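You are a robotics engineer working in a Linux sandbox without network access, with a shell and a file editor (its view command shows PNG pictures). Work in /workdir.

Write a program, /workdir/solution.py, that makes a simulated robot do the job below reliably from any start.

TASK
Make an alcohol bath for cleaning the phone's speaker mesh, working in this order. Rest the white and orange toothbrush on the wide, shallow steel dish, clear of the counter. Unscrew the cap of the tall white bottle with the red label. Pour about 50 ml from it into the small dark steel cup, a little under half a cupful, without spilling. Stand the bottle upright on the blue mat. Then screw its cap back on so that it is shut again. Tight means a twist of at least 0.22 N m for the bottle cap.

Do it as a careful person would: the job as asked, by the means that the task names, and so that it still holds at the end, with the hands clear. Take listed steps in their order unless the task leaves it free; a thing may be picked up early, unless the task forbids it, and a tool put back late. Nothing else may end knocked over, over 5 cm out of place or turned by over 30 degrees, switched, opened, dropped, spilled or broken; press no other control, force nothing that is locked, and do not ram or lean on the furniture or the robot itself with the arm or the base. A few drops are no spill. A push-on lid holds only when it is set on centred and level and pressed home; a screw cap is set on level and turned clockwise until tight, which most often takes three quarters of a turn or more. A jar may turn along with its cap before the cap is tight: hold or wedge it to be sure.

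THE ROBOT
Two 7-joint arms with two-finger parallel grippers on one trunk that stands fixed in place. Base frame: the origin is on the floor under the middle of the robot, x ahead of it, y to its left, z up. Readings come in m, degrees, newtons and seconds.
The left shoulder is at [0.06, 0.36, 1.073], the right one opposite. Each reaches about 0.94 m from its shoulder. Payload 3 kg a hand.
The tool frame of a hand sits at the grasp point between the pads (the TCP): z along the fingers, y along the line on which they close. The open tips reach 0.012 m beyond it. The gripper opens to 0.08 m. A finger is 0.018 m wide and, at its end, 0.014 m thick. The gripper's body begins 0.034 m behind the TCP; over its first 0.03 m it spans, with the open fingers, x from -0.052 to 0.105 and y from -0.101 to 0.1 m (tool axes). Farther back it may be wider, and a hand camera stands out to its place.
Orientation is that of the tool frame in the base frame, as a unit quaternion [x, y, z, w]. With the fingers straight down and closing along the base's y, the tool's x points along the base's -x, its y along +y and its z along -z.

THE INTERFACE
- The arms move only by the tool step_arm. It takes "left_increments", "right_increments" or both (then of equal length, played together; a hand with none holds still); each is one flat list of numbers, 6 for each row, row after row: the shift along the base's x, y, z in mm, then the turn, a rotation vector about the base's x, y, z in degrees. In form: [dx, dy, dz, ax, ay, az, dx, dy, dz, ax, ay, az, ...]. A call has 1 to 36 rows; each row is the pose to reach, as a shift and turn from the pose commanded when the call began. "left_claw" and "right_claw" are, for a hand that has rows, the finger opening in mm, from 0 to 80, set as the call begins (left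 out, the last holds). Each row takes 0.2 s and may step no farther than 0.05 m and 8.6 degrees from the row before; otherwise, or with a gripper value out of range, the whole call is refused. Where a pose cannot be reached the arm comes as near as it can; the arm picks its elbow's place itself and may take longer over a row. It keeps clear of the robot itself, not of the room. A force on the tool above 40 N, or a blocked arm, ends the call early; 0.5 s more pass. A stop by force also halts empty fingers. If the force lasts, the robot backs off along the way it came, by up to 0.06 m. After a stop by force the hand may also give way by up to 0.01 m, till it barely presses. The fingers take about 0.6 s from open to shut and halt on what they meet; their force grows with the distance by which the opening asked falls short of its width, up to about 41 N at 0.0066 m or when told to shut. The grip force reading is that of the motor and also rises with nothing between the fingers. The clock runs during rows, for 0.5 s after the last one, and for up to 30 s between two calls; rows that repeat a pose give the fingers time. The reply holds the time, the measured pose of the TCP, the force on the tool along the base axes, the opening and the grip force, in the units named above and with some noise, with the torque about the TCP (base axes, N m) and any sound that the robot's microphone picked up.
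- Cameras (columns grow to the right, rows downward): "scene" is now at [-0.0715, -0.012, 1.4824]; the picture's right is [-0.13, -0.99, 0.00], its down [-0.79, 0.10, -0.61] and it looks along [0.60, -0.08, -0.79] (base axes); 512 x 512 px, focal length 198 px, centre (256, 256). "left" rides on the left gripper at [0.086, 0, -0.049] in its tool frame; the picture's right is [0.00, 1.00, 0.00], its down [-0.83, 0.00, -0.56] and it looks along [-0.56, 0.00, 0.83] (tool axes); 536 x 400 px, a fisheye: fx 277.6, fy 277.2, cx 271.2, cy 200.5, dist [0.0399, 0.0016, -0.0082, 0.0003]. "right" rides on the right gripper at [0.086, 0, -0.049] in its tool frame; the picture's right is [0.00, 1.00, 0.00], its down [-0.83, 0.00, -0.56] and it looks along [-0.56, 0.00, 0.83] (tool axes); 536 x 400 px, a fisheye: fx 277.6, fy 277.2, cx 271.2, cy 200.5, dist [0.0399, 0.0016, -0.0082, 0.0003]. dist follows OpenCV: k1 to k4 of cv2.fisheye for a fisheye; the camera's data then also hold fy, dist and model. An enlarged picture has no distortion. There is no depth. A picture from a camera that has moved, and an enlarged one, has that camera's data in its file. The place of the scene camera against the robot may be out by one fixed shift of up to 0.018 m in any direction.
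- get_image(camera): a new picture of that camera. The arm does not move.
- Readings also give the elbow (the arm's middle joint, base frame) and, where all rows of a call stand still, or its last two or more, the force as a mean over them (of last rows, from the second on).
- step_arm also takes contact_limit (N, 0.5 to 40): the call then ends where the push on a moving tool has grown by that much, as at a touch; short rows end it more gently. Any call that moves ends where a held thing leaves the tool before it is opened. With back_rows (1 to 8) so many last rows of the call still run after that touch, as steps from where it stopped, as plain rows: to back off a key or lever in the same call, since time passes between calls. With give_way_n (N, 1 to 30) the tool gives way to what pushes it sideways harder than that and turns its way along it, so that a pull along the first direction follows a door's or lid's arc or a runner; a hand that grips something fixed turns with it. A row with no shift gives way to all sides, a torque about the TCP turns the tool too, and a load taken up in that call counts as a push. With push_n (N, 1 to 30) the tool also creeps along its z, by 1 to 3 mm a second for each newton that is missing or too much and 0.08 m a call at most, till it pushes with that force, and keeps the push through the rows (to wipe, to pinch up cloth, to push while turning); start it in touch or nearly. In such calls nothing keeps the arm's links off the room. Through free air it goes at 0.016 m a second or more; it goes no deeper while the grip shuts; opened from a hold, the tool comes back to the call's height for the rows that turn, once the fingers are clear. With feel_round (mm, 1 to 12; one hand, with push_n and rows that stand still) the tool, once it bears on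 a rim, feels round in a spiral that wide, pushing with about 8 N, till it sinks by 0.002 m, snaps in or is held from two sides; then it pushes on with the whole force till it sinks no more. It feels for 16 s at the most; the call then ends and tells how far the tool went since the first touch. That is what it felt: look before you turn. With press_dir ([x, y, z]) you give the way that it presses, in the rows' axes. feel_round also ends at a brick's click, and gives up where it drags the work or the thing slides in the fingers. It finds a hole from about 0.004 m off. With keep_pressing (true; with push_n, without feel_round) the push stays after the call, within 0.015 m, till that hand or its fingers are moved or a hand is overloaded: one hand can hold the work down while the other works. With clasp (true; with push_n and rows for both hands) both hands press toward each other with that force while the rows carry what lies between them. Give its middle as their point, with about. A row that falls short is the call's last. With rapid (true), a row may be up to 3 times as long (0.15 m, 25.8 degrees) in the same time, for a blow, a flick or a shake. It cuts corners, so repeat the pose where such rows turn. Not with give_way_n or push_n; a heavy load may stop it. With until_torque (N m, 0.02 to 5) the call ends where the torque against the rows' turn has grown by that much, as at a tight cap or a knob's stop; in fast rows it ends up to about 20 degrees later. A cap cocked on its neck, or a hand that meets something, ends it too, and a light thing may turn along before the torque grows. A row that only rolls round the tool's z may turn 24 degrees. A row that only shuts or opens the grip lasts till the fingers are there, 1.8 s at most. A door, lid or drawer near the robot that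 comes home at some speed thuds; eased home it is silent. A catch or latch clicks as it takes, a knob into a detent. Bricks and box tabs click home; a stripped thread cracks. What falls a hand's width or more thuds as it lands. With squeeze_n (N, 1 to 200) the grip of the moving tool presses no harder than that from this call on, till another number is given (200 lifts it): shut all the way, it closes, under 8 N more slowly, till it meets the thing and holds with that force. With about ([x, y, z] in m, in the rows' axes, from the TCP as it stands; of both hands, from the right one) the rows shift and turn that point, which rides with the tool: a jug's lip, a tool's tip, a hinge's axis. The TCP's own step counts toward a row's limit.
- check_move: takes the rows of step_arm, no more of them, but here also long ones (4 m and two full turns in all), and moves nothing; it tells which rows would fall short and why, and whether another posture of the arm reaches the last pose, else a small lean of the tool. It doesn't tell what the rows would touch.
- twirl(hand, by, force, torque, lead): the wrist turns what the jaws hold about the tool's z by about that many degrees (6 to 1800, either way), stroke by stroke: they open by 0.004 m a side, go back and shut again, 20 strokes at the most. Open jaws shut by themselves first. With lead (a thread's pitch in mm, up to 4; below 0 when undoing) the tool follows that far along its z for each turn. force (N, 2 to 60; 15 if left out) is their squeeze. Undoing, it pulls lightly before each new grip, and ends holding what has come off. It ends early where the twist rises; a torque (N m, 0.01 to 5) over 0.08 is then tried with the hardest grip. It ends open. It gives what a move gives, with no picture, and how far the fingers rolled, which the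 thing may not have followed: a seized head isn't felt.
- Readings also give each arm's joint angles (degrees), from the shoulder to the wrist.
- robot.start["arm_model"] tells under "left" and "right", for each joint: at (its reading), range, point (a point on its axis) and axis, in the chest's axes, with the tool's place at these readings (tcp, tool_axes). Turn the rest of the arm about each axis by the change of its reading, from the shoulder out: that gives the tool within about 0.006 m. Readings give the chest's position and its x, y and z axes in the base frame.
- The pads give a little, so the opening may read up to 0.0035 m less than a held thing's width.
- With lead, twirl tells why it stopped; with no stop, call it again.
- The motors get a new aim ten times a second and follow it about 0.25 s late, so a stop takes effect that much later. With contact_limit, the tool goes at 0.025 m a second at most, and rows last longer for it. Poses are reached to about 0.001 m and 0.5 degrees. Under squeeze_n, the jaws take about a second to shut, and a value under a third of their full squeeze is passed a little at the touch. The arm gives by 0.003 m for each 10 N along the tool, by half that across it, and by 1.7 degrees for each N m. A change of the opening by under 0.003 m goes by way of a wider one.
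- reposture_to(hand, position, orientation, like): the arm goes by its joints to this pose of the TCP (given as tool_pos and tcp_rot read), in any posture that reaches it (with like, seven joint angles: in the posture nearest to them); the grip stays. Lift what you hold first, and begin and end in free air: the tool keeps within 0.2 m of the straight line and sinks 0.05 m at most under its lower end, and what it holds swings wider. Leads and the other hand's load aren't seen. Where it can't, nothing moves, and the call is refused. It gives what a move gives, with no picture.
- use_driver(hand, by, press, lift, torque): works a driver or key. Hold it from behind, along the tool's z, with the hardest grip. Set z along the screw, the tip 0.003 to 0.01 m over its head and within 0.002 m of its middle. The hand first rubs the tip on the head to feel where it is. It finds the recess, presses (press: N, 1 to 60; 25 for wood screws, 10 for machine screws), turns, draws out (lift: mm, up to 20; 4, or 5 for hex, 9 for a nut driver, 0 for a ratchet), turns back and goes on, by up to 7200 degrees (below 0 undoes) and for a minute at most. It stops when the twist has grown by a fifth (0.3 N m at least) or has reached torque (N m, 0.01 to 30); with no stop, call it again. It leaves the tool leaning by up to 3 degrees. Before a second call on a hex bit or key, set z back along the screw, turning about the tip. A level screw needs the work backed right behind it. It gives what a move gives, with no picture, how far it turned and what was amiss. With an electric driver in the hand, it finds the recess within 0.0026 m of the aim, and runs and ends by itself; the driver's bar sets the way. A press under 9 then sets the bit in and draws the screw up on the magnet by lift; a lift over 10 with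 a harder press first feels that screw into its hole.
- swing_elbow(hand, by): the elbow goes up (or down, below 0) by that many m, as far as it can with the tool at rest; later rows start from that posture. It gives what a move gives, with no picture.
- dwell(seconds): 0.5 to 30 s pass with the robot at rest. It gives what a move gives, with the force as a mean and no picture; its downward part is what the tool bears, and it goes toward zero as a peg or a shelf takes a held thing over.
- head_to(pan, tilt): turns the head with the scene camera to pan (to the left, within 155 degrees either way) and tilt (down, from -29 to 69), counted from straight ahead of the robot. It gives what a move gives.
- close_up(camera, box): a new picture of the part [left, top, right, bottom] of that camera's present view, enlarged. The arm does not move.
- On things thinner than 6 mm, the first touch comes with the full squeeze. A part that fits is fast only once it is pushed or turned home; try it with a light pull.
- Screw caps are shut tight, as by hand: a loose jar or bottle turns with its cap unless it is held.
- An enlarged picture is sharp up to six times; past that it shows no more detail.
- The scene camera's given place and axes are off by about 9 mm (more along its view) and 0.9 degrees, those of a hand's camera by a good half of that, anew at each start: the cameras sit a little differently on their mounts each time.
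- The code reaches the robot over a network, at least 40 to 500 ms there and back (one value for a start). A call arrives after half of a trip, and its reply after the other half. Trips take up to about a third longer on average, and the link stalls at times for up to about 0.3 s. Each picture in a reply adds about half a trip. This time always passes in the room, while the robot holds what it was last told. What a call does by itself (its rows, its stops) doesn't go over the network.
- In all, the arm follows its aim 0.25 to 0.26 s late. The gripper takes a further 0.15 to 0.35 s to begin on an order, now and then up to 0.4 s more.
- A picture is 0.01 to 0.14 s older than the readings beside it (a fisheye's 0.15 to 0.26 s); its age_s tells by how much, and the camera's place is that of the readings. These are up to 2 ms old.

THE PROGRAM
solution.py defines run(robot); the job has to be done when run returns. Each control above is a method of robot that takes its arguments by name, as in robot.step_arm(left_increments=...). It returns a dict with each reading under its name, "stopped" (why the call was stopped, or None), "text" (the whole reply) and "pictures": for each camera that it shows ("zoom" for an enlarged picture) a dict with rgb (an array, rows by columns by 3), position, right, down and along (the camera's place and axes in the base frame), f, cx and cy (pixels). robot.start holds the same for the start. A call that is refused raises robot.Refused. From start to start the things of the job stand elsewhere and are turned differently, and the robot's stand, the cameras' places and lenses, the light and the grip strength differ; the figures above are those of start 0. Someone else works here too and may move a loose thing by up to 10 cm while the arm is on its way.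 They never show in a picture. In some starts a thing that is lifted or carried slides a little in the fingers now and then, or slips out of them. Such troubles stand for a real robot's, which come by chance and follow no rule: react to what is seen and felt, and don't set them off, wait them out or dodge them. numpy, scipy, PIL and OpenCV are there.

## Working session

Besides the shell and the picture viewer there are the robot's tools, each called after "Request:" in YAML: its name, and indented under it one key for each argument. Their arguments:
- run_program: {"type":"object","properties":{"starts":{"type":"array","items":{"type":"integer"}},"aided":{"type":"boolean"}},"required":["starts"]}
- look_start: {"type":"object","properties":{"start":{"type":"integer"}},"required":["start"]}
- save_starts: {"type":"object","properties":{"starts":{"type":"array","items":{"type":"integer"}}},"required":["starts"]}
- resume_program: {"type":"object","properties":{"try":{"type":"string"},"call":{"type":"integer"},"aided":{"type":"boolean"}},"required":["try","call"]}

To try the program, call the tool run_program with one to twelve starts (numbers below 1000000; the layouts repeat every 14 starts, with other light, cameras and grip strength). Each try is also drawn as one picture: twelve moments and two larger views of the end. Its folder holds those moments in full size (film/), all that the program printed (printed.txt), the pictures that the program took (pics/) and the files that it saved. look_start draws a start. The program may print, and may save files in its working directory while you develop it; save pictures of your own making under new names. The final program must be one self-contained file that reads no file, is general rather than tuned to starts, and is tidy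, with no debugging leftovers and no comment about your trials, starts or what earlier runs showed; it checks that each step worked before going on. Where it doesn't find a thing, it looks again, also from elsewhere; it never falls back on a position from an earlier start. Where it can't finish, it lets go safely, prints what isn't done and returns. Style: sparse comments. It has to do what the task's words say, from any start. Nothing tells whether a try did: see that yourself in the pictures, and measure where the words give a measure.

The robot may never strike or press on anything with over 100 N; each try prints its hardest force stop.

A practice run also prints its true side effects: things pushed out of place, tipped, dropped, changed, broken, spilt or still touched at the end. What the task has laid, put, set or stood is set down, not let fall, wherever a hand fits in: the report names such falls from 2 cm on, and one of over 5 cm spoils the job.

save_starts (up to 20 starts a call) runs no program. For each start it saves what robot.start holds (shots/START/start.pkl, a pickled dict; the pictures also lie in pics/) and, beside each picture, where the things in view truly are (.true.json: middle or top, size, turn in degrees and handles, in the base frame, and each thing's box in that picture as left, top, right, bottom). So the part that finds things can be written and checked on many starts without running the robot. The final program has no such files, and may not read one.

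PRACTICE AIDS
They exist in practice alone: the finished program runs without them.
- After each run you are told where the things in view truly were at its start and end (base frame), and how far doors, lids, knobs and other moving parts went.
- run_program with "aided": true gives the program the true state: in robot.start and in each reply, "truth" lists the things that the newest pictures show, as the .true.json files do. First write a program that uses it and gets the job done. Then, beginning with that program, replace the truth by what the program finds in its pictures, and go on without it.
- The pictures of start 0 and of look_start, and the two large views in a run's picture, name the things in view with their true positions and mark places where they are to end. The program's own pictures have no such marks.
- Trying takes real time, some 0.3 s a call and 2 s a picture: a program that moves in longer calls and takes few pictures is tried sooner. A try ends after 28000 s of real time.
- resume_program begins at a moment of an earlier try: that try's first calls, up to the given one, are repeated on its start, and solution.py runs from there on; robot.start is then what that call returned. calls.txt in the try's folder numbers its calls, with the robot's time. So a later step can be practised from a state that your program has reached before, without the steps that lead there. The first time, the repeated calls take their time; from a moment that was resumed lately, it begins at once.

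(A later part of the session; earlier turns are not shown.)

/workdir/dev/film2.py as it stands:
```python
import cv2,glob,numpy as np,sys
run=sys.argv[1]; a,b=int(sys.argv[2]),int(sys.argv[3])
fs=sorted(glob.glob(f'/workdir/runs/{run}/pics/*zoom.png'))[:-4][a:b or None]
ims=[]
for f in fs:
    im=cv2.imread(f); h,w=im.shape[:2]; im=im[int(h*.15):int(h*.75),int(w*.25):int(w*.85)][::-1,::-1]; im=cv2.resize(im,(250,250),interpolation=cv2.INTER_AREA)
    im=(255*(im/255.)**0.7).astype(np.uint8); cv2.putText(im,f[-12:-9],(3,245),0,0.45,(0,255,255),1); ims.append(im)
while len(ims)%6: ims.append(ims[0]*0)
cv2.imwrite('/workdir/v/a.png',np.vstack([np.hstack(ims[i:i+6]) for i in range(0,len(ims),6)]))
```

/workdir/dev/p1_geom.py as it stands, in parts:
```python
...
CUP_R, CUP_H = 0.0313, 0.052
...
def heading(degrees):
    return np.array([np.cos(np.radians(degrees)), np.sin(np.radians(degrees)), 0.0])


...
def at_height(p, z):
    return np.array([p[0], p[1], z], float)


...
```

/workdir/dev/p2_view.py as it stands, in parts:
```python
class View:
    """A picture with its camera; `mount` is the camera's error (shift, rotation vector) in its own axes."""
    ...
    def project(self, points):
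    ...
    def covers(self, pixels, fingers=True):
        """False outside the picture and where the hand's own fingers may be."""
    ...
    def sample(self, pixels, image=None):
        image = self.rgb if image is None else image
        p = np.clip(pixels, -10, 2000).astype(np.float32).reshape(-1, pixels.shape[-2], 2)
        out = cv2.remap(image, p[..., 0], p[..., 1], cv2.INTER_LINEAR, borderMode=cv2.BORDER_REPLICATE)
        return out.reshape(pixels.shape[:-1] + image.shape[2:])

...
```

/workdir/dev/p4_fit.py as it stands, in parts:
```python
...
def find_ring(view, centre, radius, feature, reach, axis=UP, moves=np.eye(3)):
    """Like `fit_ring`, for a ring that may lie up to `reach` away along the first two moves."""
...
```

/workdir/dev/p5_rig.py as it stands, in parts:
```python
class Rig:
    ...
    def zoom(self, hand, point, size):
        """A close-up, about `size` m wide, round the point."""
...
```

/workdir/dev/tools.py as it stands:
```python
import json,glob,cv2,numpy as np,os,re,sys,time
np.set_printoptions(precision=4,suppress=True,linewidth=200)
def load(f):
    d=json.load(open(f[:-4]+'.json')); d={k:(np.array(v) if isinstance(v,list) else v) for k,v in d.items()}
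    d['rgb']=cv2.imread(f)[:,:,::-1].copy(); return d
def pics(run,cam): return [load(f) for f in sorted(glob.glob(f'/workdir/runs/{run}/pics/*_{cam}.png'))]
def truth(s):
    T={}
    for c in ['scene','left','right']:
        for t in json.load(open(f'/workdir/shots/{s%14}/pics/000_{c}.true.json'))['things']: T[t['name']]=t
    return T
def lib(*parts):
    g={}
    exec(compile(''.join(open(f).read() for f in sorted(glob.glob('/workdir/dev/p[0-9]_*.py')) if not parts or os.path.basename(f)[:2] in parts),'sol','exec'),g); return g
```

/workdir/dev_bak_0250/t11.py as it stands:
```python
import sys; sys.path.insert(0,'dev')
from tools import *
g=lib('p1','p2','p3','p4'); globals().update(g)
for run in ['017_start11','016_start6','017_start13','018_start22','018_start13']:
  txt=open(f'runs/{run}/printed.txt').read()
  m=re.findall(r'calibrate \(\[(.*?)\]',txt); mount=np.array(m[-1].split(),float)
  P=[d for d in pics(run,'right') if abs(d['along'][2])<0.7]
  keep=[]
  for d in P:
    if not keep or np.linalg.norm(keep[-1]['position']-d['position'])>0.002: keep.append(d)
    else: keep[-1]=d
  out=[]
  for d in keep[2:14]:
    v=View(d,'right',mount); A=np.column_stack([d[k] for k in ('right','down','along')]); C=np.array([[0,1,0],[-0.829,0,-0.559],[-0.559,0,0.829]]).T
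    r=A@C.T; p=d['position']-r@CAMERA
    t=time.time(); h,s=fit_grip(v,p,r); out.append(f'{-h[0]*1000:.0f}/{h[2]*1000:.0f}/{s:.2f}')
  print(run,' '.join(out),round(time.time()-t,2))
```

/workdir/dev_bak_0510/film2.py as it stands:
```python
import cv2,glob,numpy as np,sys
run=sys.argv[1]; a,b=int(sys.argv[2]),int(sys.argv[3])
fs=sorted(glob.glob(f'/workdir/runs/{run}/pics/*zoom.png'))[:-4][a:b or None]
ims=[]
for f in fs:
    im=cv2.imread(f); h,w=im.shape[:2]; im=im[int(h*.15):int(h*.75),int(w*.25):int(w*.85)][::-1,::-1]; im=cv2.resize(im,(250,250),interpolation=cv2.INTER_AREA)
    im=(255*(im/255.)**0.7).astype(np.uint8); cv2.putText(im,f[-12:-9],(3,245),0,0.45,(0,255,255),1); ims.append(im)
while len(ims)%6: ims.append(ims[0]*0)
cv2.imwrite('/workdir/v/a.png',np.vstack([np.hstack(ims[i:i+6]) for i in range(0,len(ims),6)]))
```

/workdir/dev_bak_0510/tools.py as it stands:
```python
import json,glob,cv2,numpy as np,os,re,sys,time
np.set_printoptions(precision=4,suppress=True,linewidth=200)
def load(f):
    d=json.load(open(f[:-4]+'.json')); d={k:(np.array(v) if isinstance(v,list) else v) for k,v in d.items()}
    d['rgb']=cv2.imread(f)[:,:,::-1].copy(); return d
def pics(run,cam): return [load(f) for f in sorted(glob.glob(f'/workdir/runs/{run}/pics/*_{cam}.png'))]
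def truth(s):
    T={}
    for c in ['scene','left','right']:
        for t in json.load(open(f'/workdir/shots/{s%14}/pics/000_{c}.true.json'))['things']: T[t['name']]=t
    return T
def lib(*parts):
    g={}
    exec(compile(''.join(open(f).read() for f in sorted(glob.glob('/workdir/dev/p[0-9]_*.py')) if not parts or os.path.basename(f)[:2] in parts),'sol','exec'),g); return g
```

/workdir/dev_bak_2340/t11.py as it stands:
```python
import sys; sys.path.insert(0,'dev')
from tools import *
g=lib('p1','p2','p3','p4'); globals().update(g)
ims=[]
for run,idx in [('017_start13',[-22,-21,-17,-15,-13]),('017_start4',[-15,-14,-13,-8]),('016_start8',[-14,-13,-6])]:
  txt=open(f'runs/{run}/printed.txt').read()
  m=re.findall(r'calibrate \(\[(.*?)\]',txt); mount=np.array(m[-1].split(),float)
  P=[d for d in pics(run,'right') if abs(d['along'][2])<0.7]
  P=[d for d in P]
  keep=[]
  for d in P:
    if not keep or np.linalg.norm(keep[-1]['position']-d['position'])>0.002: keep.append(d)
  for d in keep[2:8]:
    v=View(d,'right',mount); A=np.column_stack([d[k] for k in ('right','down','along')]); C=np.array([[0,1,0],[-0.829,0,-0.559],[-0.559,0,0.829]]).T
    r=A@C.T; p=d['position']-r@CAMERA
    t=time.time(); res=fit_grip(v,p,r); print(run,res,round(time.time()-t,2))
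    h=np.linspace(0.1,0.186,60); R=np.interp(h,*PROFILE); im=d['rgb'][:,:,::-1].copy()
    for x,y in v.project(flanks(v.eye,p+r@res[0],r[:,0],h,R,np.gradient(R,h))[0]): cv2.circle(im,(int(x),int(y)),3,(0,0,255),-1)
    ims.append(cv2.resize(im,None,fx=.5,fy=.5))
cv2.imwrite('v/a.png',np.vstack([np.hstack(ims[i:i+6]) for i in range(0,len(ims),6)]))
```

View /workdir/v/b.png

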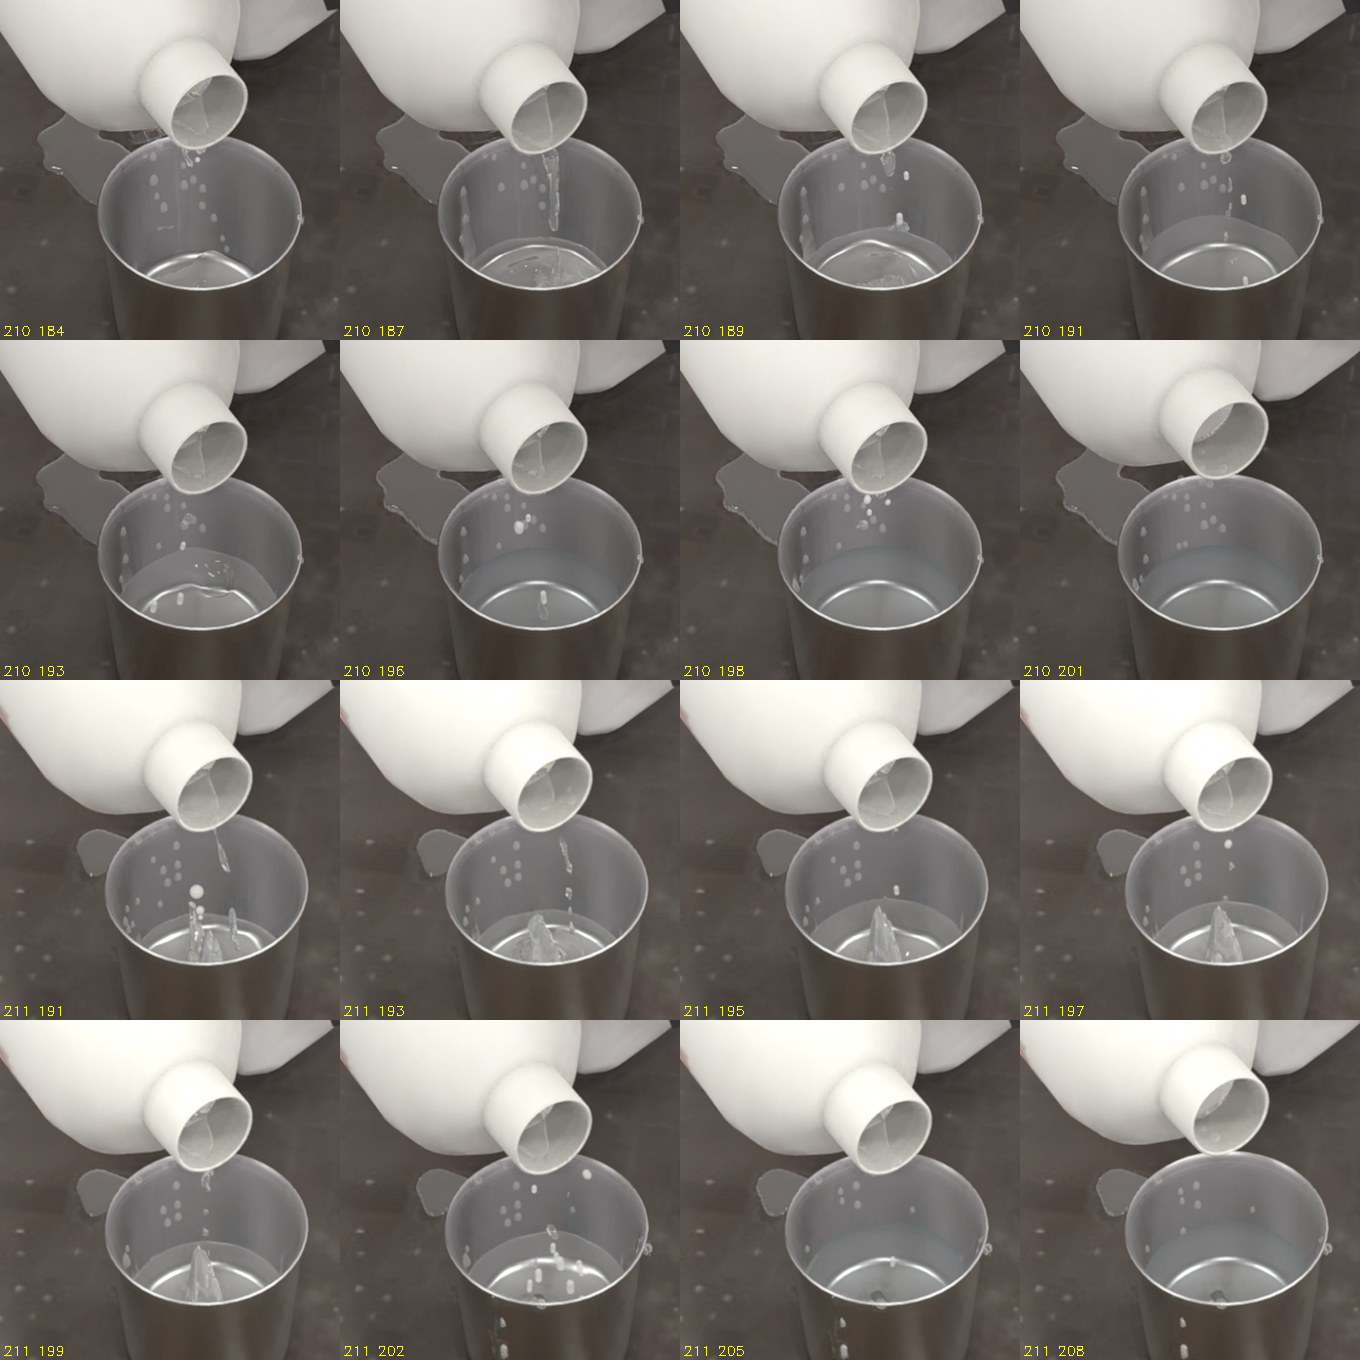

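```bash
cd /workdir && python3 - <<'E'
import cv2,glob,numpy as np
ims=[]
for run,a,b in (('028_start210',-10,-6),('028_start211',-14,-6),('028_start207',-18,-6)):
    fs=sorted(glob.glob(f'runs/{run}/pics/*zoom.png'))[:-4][a:b]
    for f in fs:
        im=cv2.imread(f); h,w=im.shape[:2]; im=im[::-1,::-1][int(h*.3):int(h*.75),int(w*.15):int(w*.65)]; im=cv2.resize(im,(260,234),interpolation=cv2.INTER_AREA)
        im=(255*(im/255.)**0.7).astype(np.uint8); cv2.putText(im,run[-3:]+' '+f[-12:-9],(3,230),0,0.45,(0,255,255),1); ims.append(im)
cv2.imwrite('v/b.png',np.vstack([np.hstack(ims[i:i+6]) for i in range(0,len(ims),6)]))
E
```

```text
(no output)
```

View /workdir/v/b.png

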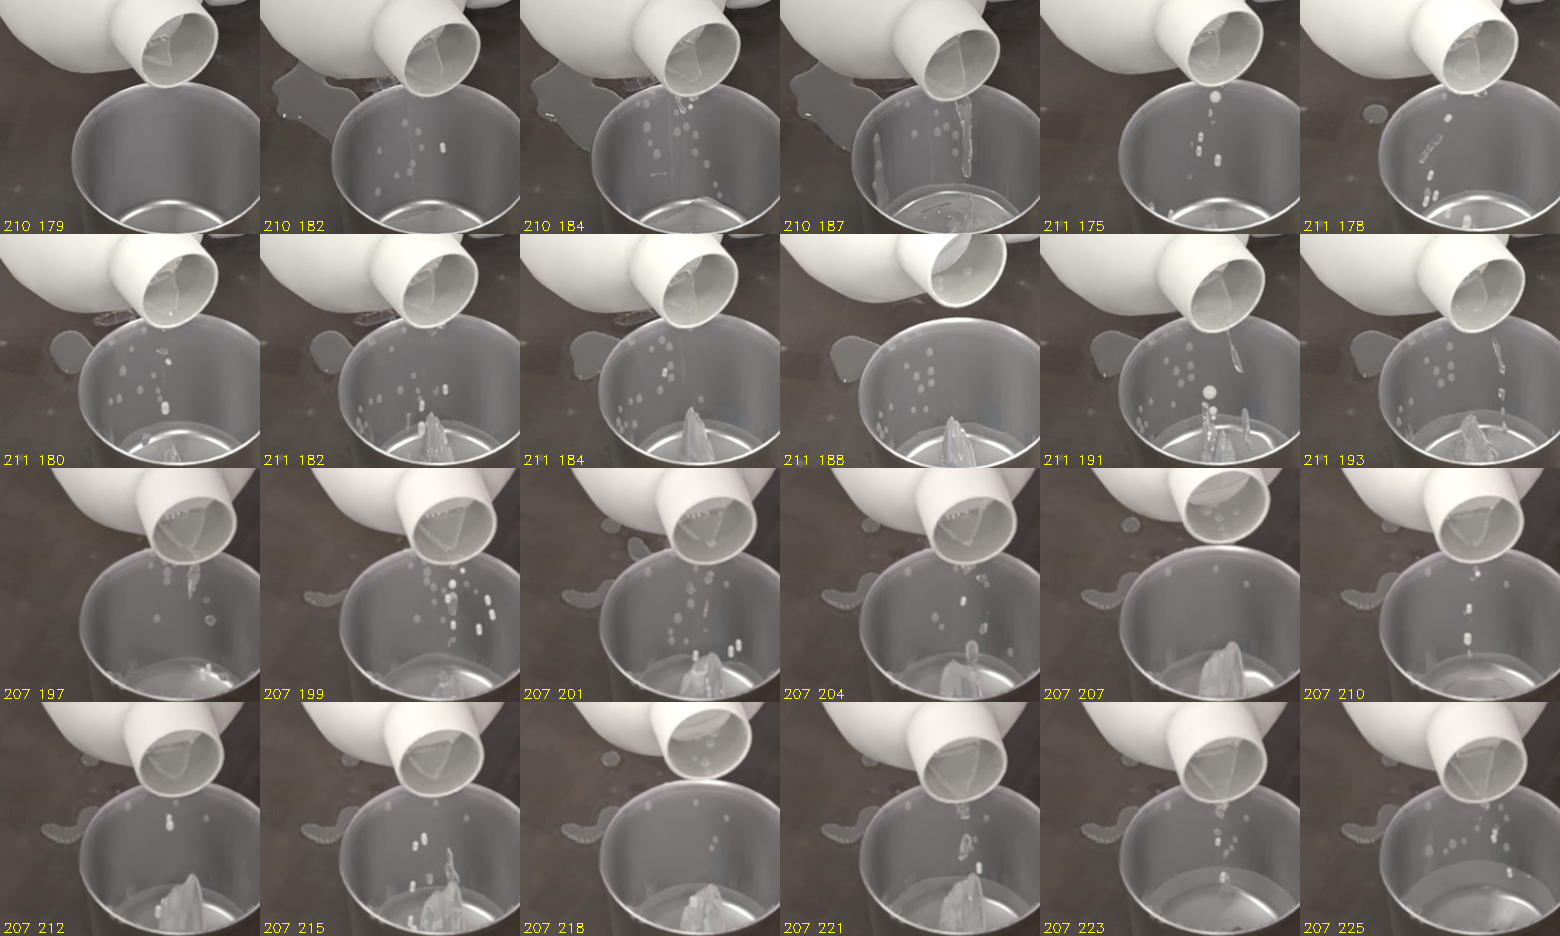

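```bash
cd /workdir && cat > dev/wet.py <<'E'
"""plan view of counter round the cup (difference to the dry picture); pour direction is up"""
import cv2,glob,numpy as np,sys,json,re
src=''.join(open(f).read() for f in sorted(glob.glob('/workdir/dev/p[1-4]_*.py'))); exec(src)
def load(f):
    d=json.load(open(f[:-4]+'.json')); d={k:(np.array(v) if isinstance(v,list) else v) for k,v in d.items()}
    d['rgb']=cv2.imread(f)[...,::-1]; return View(d,'left',np.zeros(6))
if __name__=='__main__':
    f=sorted(glob.glob('/workdir/runs/028_start211/pics/*zoom.png'))[-5]; print(open(f[:-4]+'.json').read())
E
python3 dev/wet.py; grep -n "find_ring" runs/028_start211/printed.txt | tail -8; python3 dev/film2.py 028_start201 -18 0
```

```text
{"position": [0.4817, -0.0432, 1.1642], "right": [0.9868, 0.1615, 0.0008], "down": [0.0748, -0.4615, 0.884], "along": [0.1432, -0.8723, -0.4674], "f": 1340.6, "cx": 255.6, "cy": 659.5, "age_s": 0.186}
355:   [170] find_ring ([ 0.5268 -0.3347  0.8914],1.0000)
359:   [172] find_ring ([ 0.53   -0.338   0.8523],0.8833)
360:   [172] find_ring ([ 0.5268 -0.3347  0.8914],1.0000)
370:   [175] find_ring ([ 0.53   -0.338   0.8523],0.9917)
440:   [205] find_ring ([0.5768 0.1347 0.9876],1.0000)
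443:   [208] find_ring ([0.5751 0.1352 0.9871],1.0000)
464:   [221] find_ring ([0.576  0.1349 0.9912],0.9750)
467:   [224] find_ring ([0.5758 0.1351 0.9912],0.9583)
```

View /workdir/v/a.png

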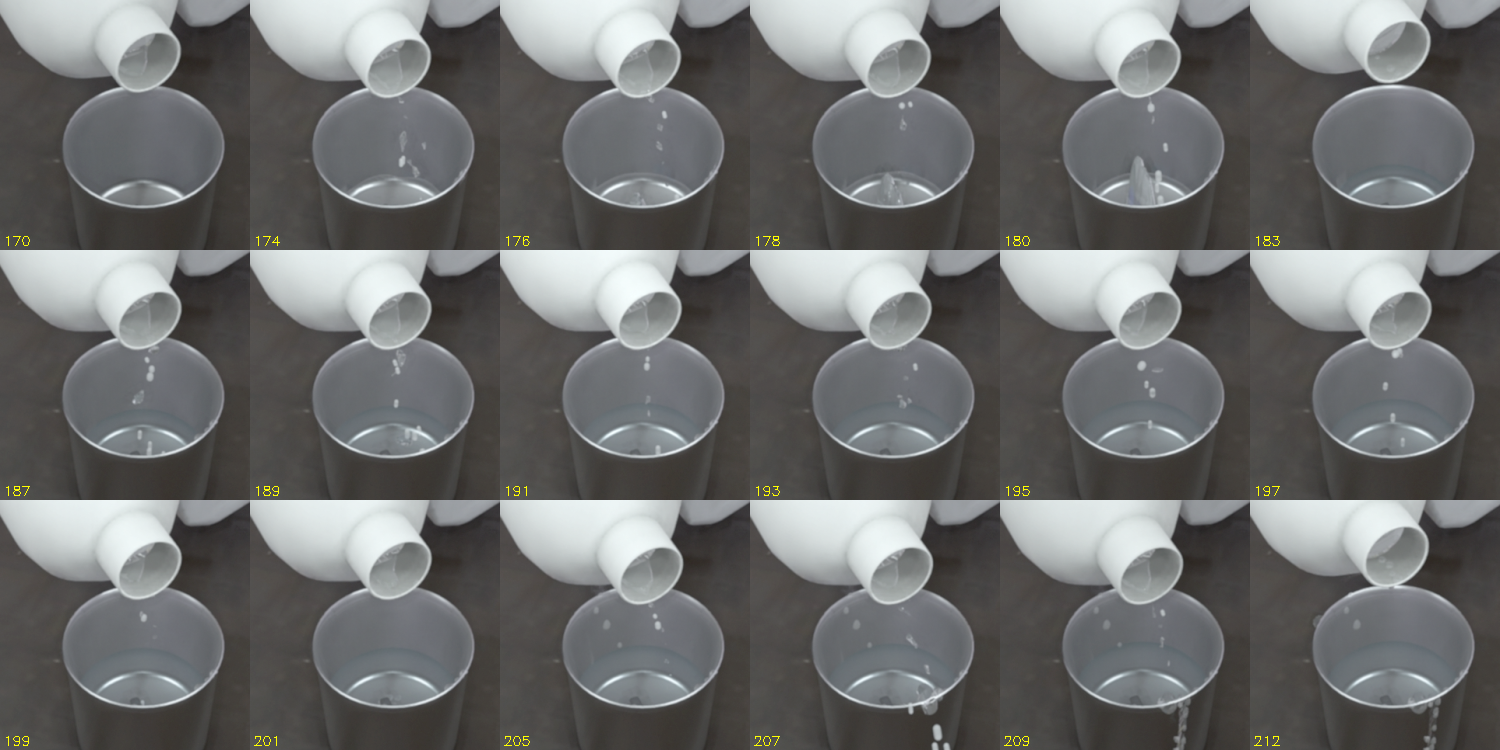

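```bash
cd /workdir && cat >> dev/wet.py <<'E'
E
python3 - <<'E'
import sys; sys.argv=['x']
exec(open('/workdir/dev/wet.py').read().split("if __name__")[0])
ims=[]
for d in sorted(glob.glob('/workdir/runs/02[678]_*')):
    fs=sorted(glob.glob(d+'/pics/*zoom.png'))
    if len(fs)<12: continue
    v=load(fs[-5])
    t=[l for l in open(d+'/printed.txt') if 'find_ring' in l and re.search(r'0\.85\d*\s*\]',l)]
    if not t: continue
    rim=np.array([float(x) for x in re.search(r'\(\[(.*)\]',t[-1]).group(1).split()])
    rim,share=find_ring(v,rim,CUP_R,'line',0.015,moves=np.eye(3)[:2])
    if share<0.5: continue
    f=heading(130); s=heading(40)
    a,b=np.meshgrid(np.arange(-0.11,0.05,0.0008),np.arange(-0.06,0.06,0.0008),indexing='ij')
    P=at_height(rim,0.8)+a[...,None]*f+b[...,None]*s
    px=v.project(P); im=v.sample(px)*v.covers(px)[...,None]
    im=np.ascontiguousarray((255*(im/255.)**0.6).astype(np.uint8)[...,::-1])
    c=(75,int(0.11/0.0008)); cv2.circle(im,c,int(CUP_R/0.0008),(0,255,0),1); cv2.circle(im,(75,int(0.114/0.0008)),2,(0,0,255),-1)
    cv2.putText(im,d[-3:],(3,195),0,0.45,(0,255,255),1); ims.append(im)
while len(ims)%9: ims.append(ims[0]*0)
cv2.imwrite('/workdir/v/b.png',np.vstack([np.hstack(ims[i:i+9]) for i in range(0,len(ims),9)]))
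E
```

```text
(no output)
```

View /workdir/v/b.png

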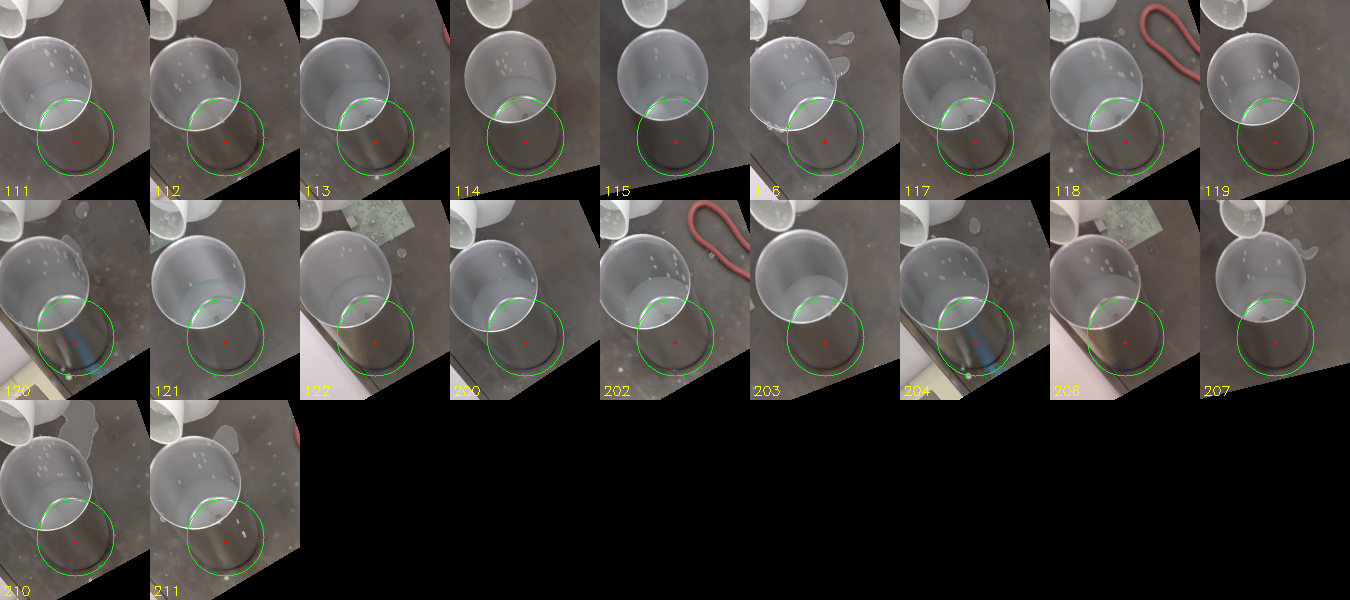

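```bash
cd /workdir && ls runs | tr '\n' ' '; ls runs/028_start210 runs/028_start210/film; grep -ril "spil" runs/*/*.txt 2>/dev/null | head; cat dev/x_dose.py | head -40
```

```text
002_start0 003_start0 004_start0 005_start0 006_start0 006_start3 006_start5 006_start8 007_start0 008_start0 009_start0 010_start0 011_start0 012_start0 013_start0 014_start1 014_start2 014_start3 014_start5 015_start2 016_start2 016_start4 016_start6 016_start7 016_start8 017_start10 017_start11 017_start12 017_start13 017_start4 017_start9 018_start13 018_start20 018_start21 018_start22 018_start23 018_start24 018_start25 018_start26 019_start100 019_start101 019_start102 019_start103 019_start104 019_start105 019_start106 019_start20 020_start107 020_start108 020_start109 020_start110 021_start26 022_start26 023_start26 024_start26 025_start101 025_start103 025_start110 026_start111 026_start112 026_start113 026_start114 027_start115 027_start116 027_start117 027_start118 027_start119 027_start120 027_start121 027_start122 027_start123 027_start124 027_start125 027_start126 028_start200 028_start201 028_start202 028_start203 028_start204 028_start205 028_start206 028_start207 028_start208 028_start209 028_start210 028_start211 runs/028_start210:
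calls.txt
film
film.png
pics
printed.txt
solution.py

runs/028_start210/film:
00_0s.png
01_28s.png
02_53s.png
03_76s.png
04_100s.png
05_124s.png
06_186s.png
07_226s.png
08_317s.png
09_374s.png
10_504s.png
11_602s.png
runs/017_start9/printed.txt
_run_out = Job.run_out
def run_out(self, tilt, empty, full):
    global DOSE
    def weigh():
        w = np.mean([self.wait(30) for _ in range(10)]); v = self.gauge(self.read_cup(), empty); print('CAL', round(w, 4), round(v, 1))
    weigh()
    for DOSE in (14, 50, 95):
        tilt = _run_out(self, tilt, empty, full)
        weigh()
        self.tip(tilt)
    self.tip(tilt - 6)
    return tilt
Job.run_out = run_out
```

```bash
cd /workdir && python3 - <<'E'
import cv2,glob,numpy as np
ims=[]
for d in sorted(glob.glob('runs/018_*')+glob.glob('runs/020_*')+glob.glob('runs/02[1-4]_*')):
    fs=sorted(glob.glob(d+'/pics/*zoom.png'))
    c=[]
    for f in fs:
        import json
        j=json.load(open(f[:-4]+'.json'))
        if j['along'][2]>-0.7 and j['position'][2]>1.1: c.append(f)
    if not c: continue
    im=cv2.imread(c[-1]); h,w=im.shape[:2]
    im=cv2.resize((255*(im/255.)**0.7).astype(np.uint8)[::-1,::-1],(300,300),interpolation=cv2.INTER_AREA)
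    cv2.putText(im,d.split('/')[-1],(3,292),0,0.5,(0,255,255),1); ims.append(im)
while len(ims)%4: ims.append(ims[0]*0)
cv2.imwrite('v/a.png',np.vstack([np.hstack(ims[i:i+4]) for i in range(0,len(ims),4)]))
E
```

```text
(no output)
```

View /workdir/v/a.png

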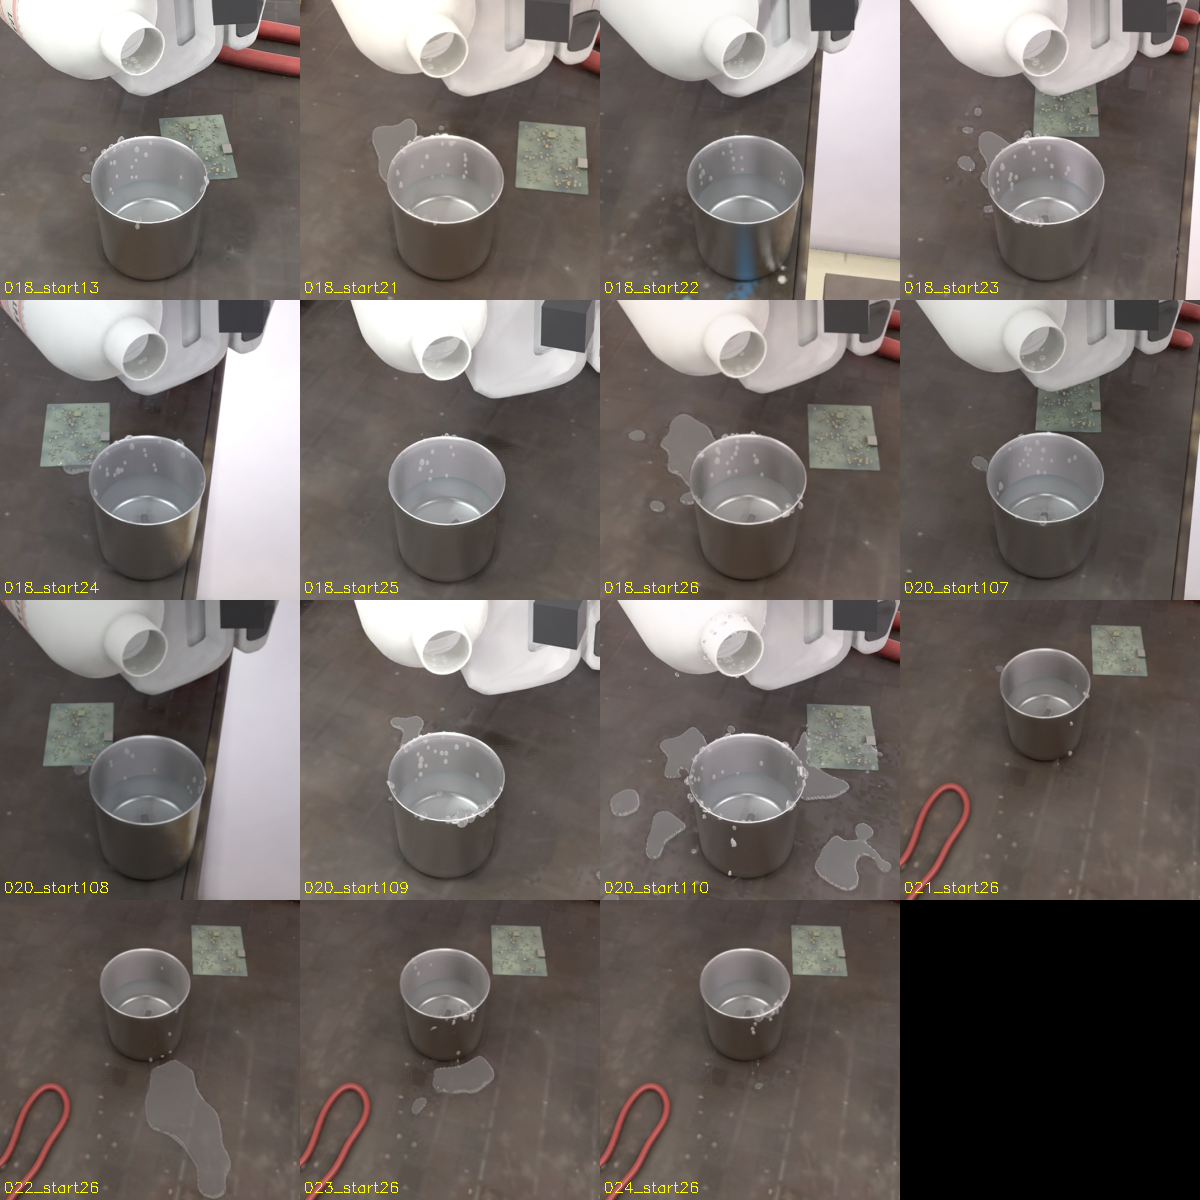

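```bash
cd /workdir && grep -n "take_bottle" -A42 runs/028_start203/printed.txt | sed -n 1,60p | cut -c1-210; grep -n "SPOT" runs/028_start203/printed.txt | head -8
```

```text
61:>> take_bottle ()
62-   [40] find_rings (([ 0.5917 -0.4906  0.8519],0.7633),([ 0.4357 -0.4741  0.8519],0.4628),([ 0.4972 -0.3466  0.8519],0.4009),([ 0.4342 -0.5611  0.8519],0.3381))
63-   [41] find_ring ([ 0.5937 -0.4933  0.8519],1.0000)
64-  SPOT cup True [ 0.5937 -0.4933  0.7999] true None ERR None
65-   [42] fit_bottle ([ 0.5009 -0.329   0.7999],0.0000)
66-   [42] find_bottle ([ 0.6359 -0.219   0.7999],0.1852)
67-  SPOT bottle False [ 0.5009 -0.329   0.7999] true None ERR None
68->> seek (right,bottle)
69-43 74s R198 step_arm r [0.5593, -0.3305, 1.1432] q [10, 2, -8, 102, 1, 95, 3] F [-0.2, -1.0, -0.3] w 0.0799 
70-44 76s R202 step_arm r [0.4002, -0.3362, 1.1082] q [10, -34, -5, 144, -3, 78, 3] F [-0.3, -0.6, 0.5] w 0.0799 
71-46 79s R209 step_arm r [0.4268, -0.3991, 1.1084] q [14, -31, -15, 141, -14, 75, -38] F [-0.5, 0.1, -0.1] w 0.0799 
72-   [47] fit_bottle ([ 0.5    -0.3288  0.7999],0.9583)
73-  SPOT bottle True [ 0.5    -0.3288  0.7999] true None ERR None
74-<< seek None
75-48 82s R218 reposture_to r [0.4122, -0.4164, 1.0697] q [-34, -37, -2, 168, 79, 70, 53] F [-0.8, 0.3, 0.2] w 0.0799 
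76-50 dwell 1 [-0.01, -0.08, -0.07] [-0.01, -0.01, -0.06]
77-   [51] fit_bottle ([ 0.4992 -0.33    0.7999],0.9583)
78-  SPOT bottle True [ 0.4992 -0.33    0.7999] true None ERR None
79-52 87s R231 step_arm r [0.4119, -0.4176, 0.8743] q [-34, 20, -10, 157, 92, 93, 3] F [-0.2, 0.2, -0.7] w 0.0799 
80-54 dwell 1 [0.22, -0.11, 0.06] [-0.13, 0.11, -0.24]
81-   [55] fit_bottle ([ 0.4996 -0.33    0.7999],0.8333)
82-  SPOT bottle True [ 0.4996 -0.33    0.7999] true None ERR None
83-56 91s R244 step_arm r [0.4504, -0.3785, 0.8753] q [-29, 20, -4, 157, 102, 91, 3] F [0.1, -0.2, -0.5] w 0.0799 
84-58 dwell 1 [-0.01, 0.1, 0.14] [0.06, -0.15, 0.06]
85-   [59] fit_bottle ([ 0.4996 -0.3301  0.7999],0.8750)
86-  SPOT bottle True [ 0.4996 -0.3301  0.7999] true None ERR None
87-60 95s R256 step_arm r [0.4582, -0.3727, 0.8754] q [-28, 20, -3, 156, 104, 90, 4] F [0.9, 0.4, 0.1] w 0.0799 
88-61 98s R261 step_arm r [0.4968, -0.3327, 0.8744] q [-24, 22, 2, 154, 112, 88, 4] F [-0.6, 0.2, -0.4] w 0.0799 
89->> close_on_bottle ()
90-62 100s R265 step_arm r [0.4967, -0.3326, 0.8745] q [-24, 22, 2, 154, 112, 88, 4] F [-0.5, 0.0, 0.3] w 0.0708 
91-<< close_on_bottle True
92:<< take_bottle None
93->> handle (<bound method method_logged.<locals>.g of <<run_path>.Job ob)
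94->> bring_near ()
95->> work_spot ()
96-<< work_spot ([ 0.495  -0.225   0.7999],50)
97->> lift (0.0300)
98-63 102s R272 step_arm r [0.4965, -0.3326, 0.9043] q [-24, 15, 2, 156, 113, 86, 8] F [0.7, 0.5, -2.7] w 0.0708 
99-65 dwell 1 [0.08, 0.0, -2.21] [-0.01, -0.08, -0.07]
100-   [66] fit_grip ([-0.068  0.     0.013],0.9384)
101-   SLIPPED the bottle kept sliding in the fingers
102-   GRIP 0.068 true 0.000 depth 0.013 true 0.000
103->> put_back ()
104->> set_down ([ 0.5057 -0.3235  0.7999],[-0.075  0.     0.004])
105-67 109s R295 step_arm r [0.4972, -0.3326, 0.8747] q [-24, 21, 2, 154, 113, 87, 4] F [0.3, -0.2, -1.1] w 0.0708 stopped in row 18 (right hand): the force on the tool changed by as much as was asked; the comm
106-68 dwell 1 [0.25, 0.05, -0.25] [-0.15, -0.02, -0.32]
107-69 112s R302 step_arm r [0.4971, -0.3326, 0.8747] q [-24, 21, 2, 154, 113, 87, 4] F [-0.3, -0.7, 0.4] w 0.0799 
108-70 113s R304 step_arm r [0.5036, -0.3261, 0.875] q [-23, 21, 3, 153, 114, 86, 5] F [0.1, -0.4, -0.1] w 0.0799 
109->> close_on_bottle ()
110-71 115s R308 step_arm r [0.5036, -0.326, 0.8751] q [-23, 21, 3, 153, 114, 86, 5] F [-0.6, 0.0, 1.0] w 0.0708 
111-<< close_on_bottle True
112-<< set_down None
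113-<< put_back None
114->> bring_near ()
115->> work_spot ()
116-<< work_spot ([ 0.505  -0.215   0.7999],50)
117->> lift (0.0300)
118-72 117s R314 step_arm r [0.5029, -0.3259, 0.9051] q [-23, 15, 3, 156, 114, 85, 8] F [0.2, 0.8, -2.1] w 0.0708 
119-74 dwell 1 [0.1, 0.11, -2.41] [-0.04, 0.06, 0.24]
120-   [75] fit_grip ([-0.07   0.     0.002],0.5951)
14:  SPOT mat True [0.579  0.0885 0.7999] true None ERR None
16:  SPOT brush True [ 0.5032 -0.0199  0.7999] true None ERR None
18:  SPOT dish True [0.8    0.06   0.7999] true None ERR None
21:  SPOT bottle True [ 0.5009 -0.329   0.7999] true None ERR None
24:  SPOT cup True [ 0.5937 -0.4931  0.7999] true None ERR None
29:  SPOT brush True [ 0.5034 -0.0211  0.7999] true None ERR None
32:  SPOT brush True [ 0.5025 -0.0227  0.7999] true None ERR None
42:  SPOT dish True [0.802  0.06   0.7999] true None ERR None
```

```bash
cd /workdir && grep -n "fit_grip\|find_ring (.*0\.98\|find_ring (.*0\.99[0-9]*\]\|SLIPPED\|set_down (" runs/028_start203/printed.txt | cut -c1-150 | head -40; for r in runs/028_*; do echo $r $(grep fit_grip $r/printed.txt | sed 's/.*(\[//; s/ *0\. *//; s/\],/ /; s/)//' | awk '{printf "%d,%d,%.2f ", -$1*1000, $2*1000, $3}'); done; cat dev/t11.py
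```

```text
100:   [66] fit_grip ([-0.068  0.     0.013],0.9384)
101:   SLIPPED the bottle kept sliding in the fingers
104:>> set_down ([ 0.5057 -0.3235  0.7999],[-0.075  0.     0.004])
120:   [75] fit_grip ([-0.07   0.     0.002],0.5951)
126:   [79] fit_grip ([-0.073  0.     0.   ],0.4511)
129:>> set_down ([ 0.505  -0.215   0.7999],[-0.075  0.     0.004])
144:   [87] find_ring ([ 0.5056 -0.2147  0.9887],1.0000)
147:   [90] find_ring ([ 0.506  -0.2143  0.9898],0.9667)
157:   [96] find_ring ([ 0.508  -0.2154  0.9844],1.0000)
160:   [99] find_ring ([ 0.5044 -0.2139  0.9837],1.0000)
178:   [105] fit_grip ([-0.069  0.     0.008],0.9545)
184:   [109] fit_grip ([-0.075  0.     0.004],0.9387)
187:   [111] fit_grip ([-0.074  0.     0.005],0.9258)
192:   [113] fit_grip ([-0.073  0.     0.005],0.9139)
198:   [117] fit_grip ([-0.076  0.     0.004],0.9525)
213:   [124] fit_grip ([-0.076  0.     0.004],0.9429)
219:   [129] fit_grip ([-0.074  0.     0.016],0.8366)
220:   SLIPPED the bottle kept sliding in the fingers
227:   [133] fit_grip ([-0.075  0.     0.004],0.9635)
235:   [136] fit_grip ([-0.082  0.     0.005],0.9553)
240:   [138] fit_grip ([-0.082  0.     0.005],0.9666)
245:   [140] fit_grip ([-0.083  0.     0.004],0.9015)
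249:   [144] fit_grip ([-0.083  0.     0.004],0.9124)
253:>> set_down ([ 0.5055 -0.2156  0.7999],[-0.075  0.     0.004])
273:   [154] fit_grip ([-0.091  0.     0.002],0.9596)
279:   [158] fit_grip ([-0.092  0.     0.002],0.9803)
283:   [162] fit_grip ([-0.091  0.     0.004],0.9739)
289:   [166] fit_grip ([-0.091  0.     0.004],0.9526)
295:   [170] fit_grip ([-0.091  0.     0.004],0.9547)
310:   [177] fit_grip ([-0.092  0.     0.002],0.9477)
316:   [182] fit_grip ([-0.092  0.     0.002],0.9195)
319:   [184] find_ring ([ 0.5948 -0.4914  0.8519],0.9833)
531:   [259] fit_grip ([-0.091 -0.     0.003],0.9310)
549:   [266] fit_grip ([-0.091  0.     0.004],0.9581)
555:   [270] fit_grip ([-0.091  0.     0.004],0.9692)
560:   [272] fit_grip ([-0.092 -0.     0.002],0.8983)
563:   [274] fit_grip ([-0.091 -0.     0.003],0.8803)
566:   [276] fit_grip ([-0.091  0.     0.004],0.9266)
571:>> set_down ([0.578  0.0875 0.8019],[-0.075  0.     0.004])
588:   [285] find_ring ([0.5804 0.0884 0.9867],1.0000)
runs/028_start200 115000,0,0.00 115000,0,0.01 75000,0,0.00 121000,0,0.00 121000,0,0.00 122000,0,0.00 75000,0,0.00 75000,0,0.00 76000,0,0.00 76000,0,0.00 75000,0,0.00 77000,0,0.00 75000,0,0.00 75000,0,0.00 76000,0,0.00 82000,0,0.00 89000,0,0.00 9000,0,0.00
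runs/028_start201 115000,0,0.00 114000,0,0.00 75000,0,0.00 76000,0,0.00 76000,0,0.00 74000,0,0.00 75000,0,0.00 75000,0,0.00 75000,0,0.00 74000,0,0.00 76000,0,0.00 74000,0,0.00 75000,0,0.00 75000,0,0.00 75000,0,0.00
runs/028_start202 115000,0,0.01 115000,0,0.00 76000,0,0.01 76000,0,0.00 76000,0,0.00 76000,0,0.01 75000,0,0.00 76000,0,0.00 76000,0,0.00 76000,0,0.00 76000,0,0.00 75000,0,0.01 76000,0,0.00
runs/028_start203 68000,0,0.01 7000,0,0.00 73000,0,0.00 69000,0,0.01 75000,0,0.00 74000,0,0.01 73000,0,0.01 76000,0,0.00 76000,0,0.00 74000,0,0.02 75000,0,0.00 82000,0,0.01 82000,0,0.01 83000,0,0.00 83000,0,0.00 91000,0,0.00 92000,0,0.00 91000,0,0.00 91000,0,0.00 91000,0,0.00 92000,0,0.00 92000,0,0.00 91000,0,0.00 91000,0,0.00 91000,0,0.00 92000,0,0.00 91000,0,0.00 91000,0,0.00
runs/028_start204 113000,0,0.01 113000,0,0.00 74000,0,0.00 75000,0,0.00 75000,0,0.00 75000,0,0.00 75000,0,0.00 73000,0,0.00 75000,0,0.00 75000,0,0.00 75000,0,0.00 74000,0,0.01 74000,0,0.01
runs/028_start205 74000,0,0.00 73000,0,0.00 74000,0,0.00 74000,0,0.00 73000,0,0.00 75000,0,0.00 72000,0,0.01 73000,0,0.00 73000,0,0.00 74000,0,0.00 74000,0,0.00 74000,0,0.00 74000,0,0.00 74000,0,0.00
runs/028_start206 114000,0,0.00 113000,0,0.00 74000,0,0.00 75000,0,0.00 74000,0,0.00 74000,0,0.00 74000,0,0.00 76000,0,0.00 74000,0,0.00 74000,0,0.00 74000,0,0.00 75000,0,0.00 75000,0,0.00 75000,0,0.00
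runs/028_start207 76000,0,0.00 76000,0,0.00 75000,0,0.00 76000,0,0.00 75000,0,0.00 76000,0,0.00 74000,0,0.00 76000,0,0.00 77000,0,0.00 75000,0,0.00 75000,0,0.00 83000,0,0.00 83000,0,0.01 82000,0,0.00 83000,0,0.00 85000,0,0.00
runs/028_start208 93000,0,0.00 93000,0,0.00 77000,0,0.00 77000,0,0.00 77000,0,0.00 77000,0,0.00 77000,0,0.00 77000,0,0.00 77000,0,0.00 77000,0,0.00 77000,0,0.00 77000,0,0.00 77000,0,0.00 77000,0,0.00 77000,0,0.00
runs/028_start209 75000,0,0.00 75000,0,0.00 75000,0,0.01 75000,0,0.00 74000,0,0.00 74000,0,0.00 74000,0,0.00 74000,0,0.00 74000,0,0.00 74000,0,0.00 74000,0,0.00 75000,0,0.00 75000,0,0.01 74000,0,0.01 75000,0,0.01
runs/028_start210 115000,0,0.00 115000,0,0.01 74000,0,0.01 74000,0,0.01 74000,0,0.00 73000,0,0.01 74000,0,0.01 74000,0,0.00 74000,0,0.01 73000,0,0.01 74000,0,0.00 73000,0,0.00 75000,0,0.00
runs/028_start211 114000,0,0.00 114000,0,0.00 74000,0,0.00 75000,0,0.00 74000,0,0.00 75000,0,0.00 74000,0,0.00 74000,0,0.00 74000,0,0.00 75000,0,0.00 75000,0,0.00 74000,0,0.00 73000,0,0.01
import sys; sys.path.insert(0,'dev')
from tools import *
g=lib('p1','p2','p3','p4'); globals().update(g)
for run in sys.argv[1:]:
  txt=open(f'runs/{run}/printed.txt').read()
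  m=re.findall(r'calibrate \(\[(.*?)\]',txt); mount=np.array(m[-1].split(),float)
  P=[d for d in pics(run,'right') if abs(d['along'][2])<0.7]
  keep=[]
  for d in P:
    if not keep or np.linalg.norm(keep[-1]['position']-d['position'])>0.002: keep.append(d)
    else: keep[-1]=d
  out=[]
  for d in keep[1:]:
    v=View(d,'right',mount); A=np.column_stack([d[k] for k in ('right','down','along')]); C=np.array([[0,1,0],[-0.829,0,-0.559],[-0.559,0,0.829]]).T
    r=A@C.T; p=d['position']-r@CAMERA
    t=time.time(); h,s=fit_grip(v,p,r); out.append(f'{-h[0]*1000:.0f}/{h[2]*1000:.0f}/{s:.2f}')
  print(run,' '.join(out),round(time.time()-t,2))
  print('   true',' '.join(f'{float(a)*1000:.0f}/{float(b)*1000:.0f}' for a,b in re.findall(r'GRIP \S+ true (\S+) depth \S+ true (\S+)',txt)))
```

```bash
cd /workdir && python3 - <<'E'
import cv2,glob,numpy as np
d='runs/028_start203/pics/'
fs=[sorted(glob.glob(d+f'{n:03d}_right.png')) for n in (59,66,75,79,105,109,124,129,133)]
ims=[cv2.resize(cv2.imread(f[0]),(480,358)) for f in fs if f]
for im,f in zip(ims,fs): cv2.putText(im,f[0][-13:],(3,20),0,0.6,(0,255,255),1)
while len(ims)%3: ims.append(ims[0]*0)
cv2.imwrite('v/a.png',np.vstack([np.hstack(ims[i:i+3]) for i in range(0,len(ims),3)]))
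E
```

```text
Traceback (most recent call last):
  File "<stdin>", line 5, in <module>
IndexError: list index out of range
```

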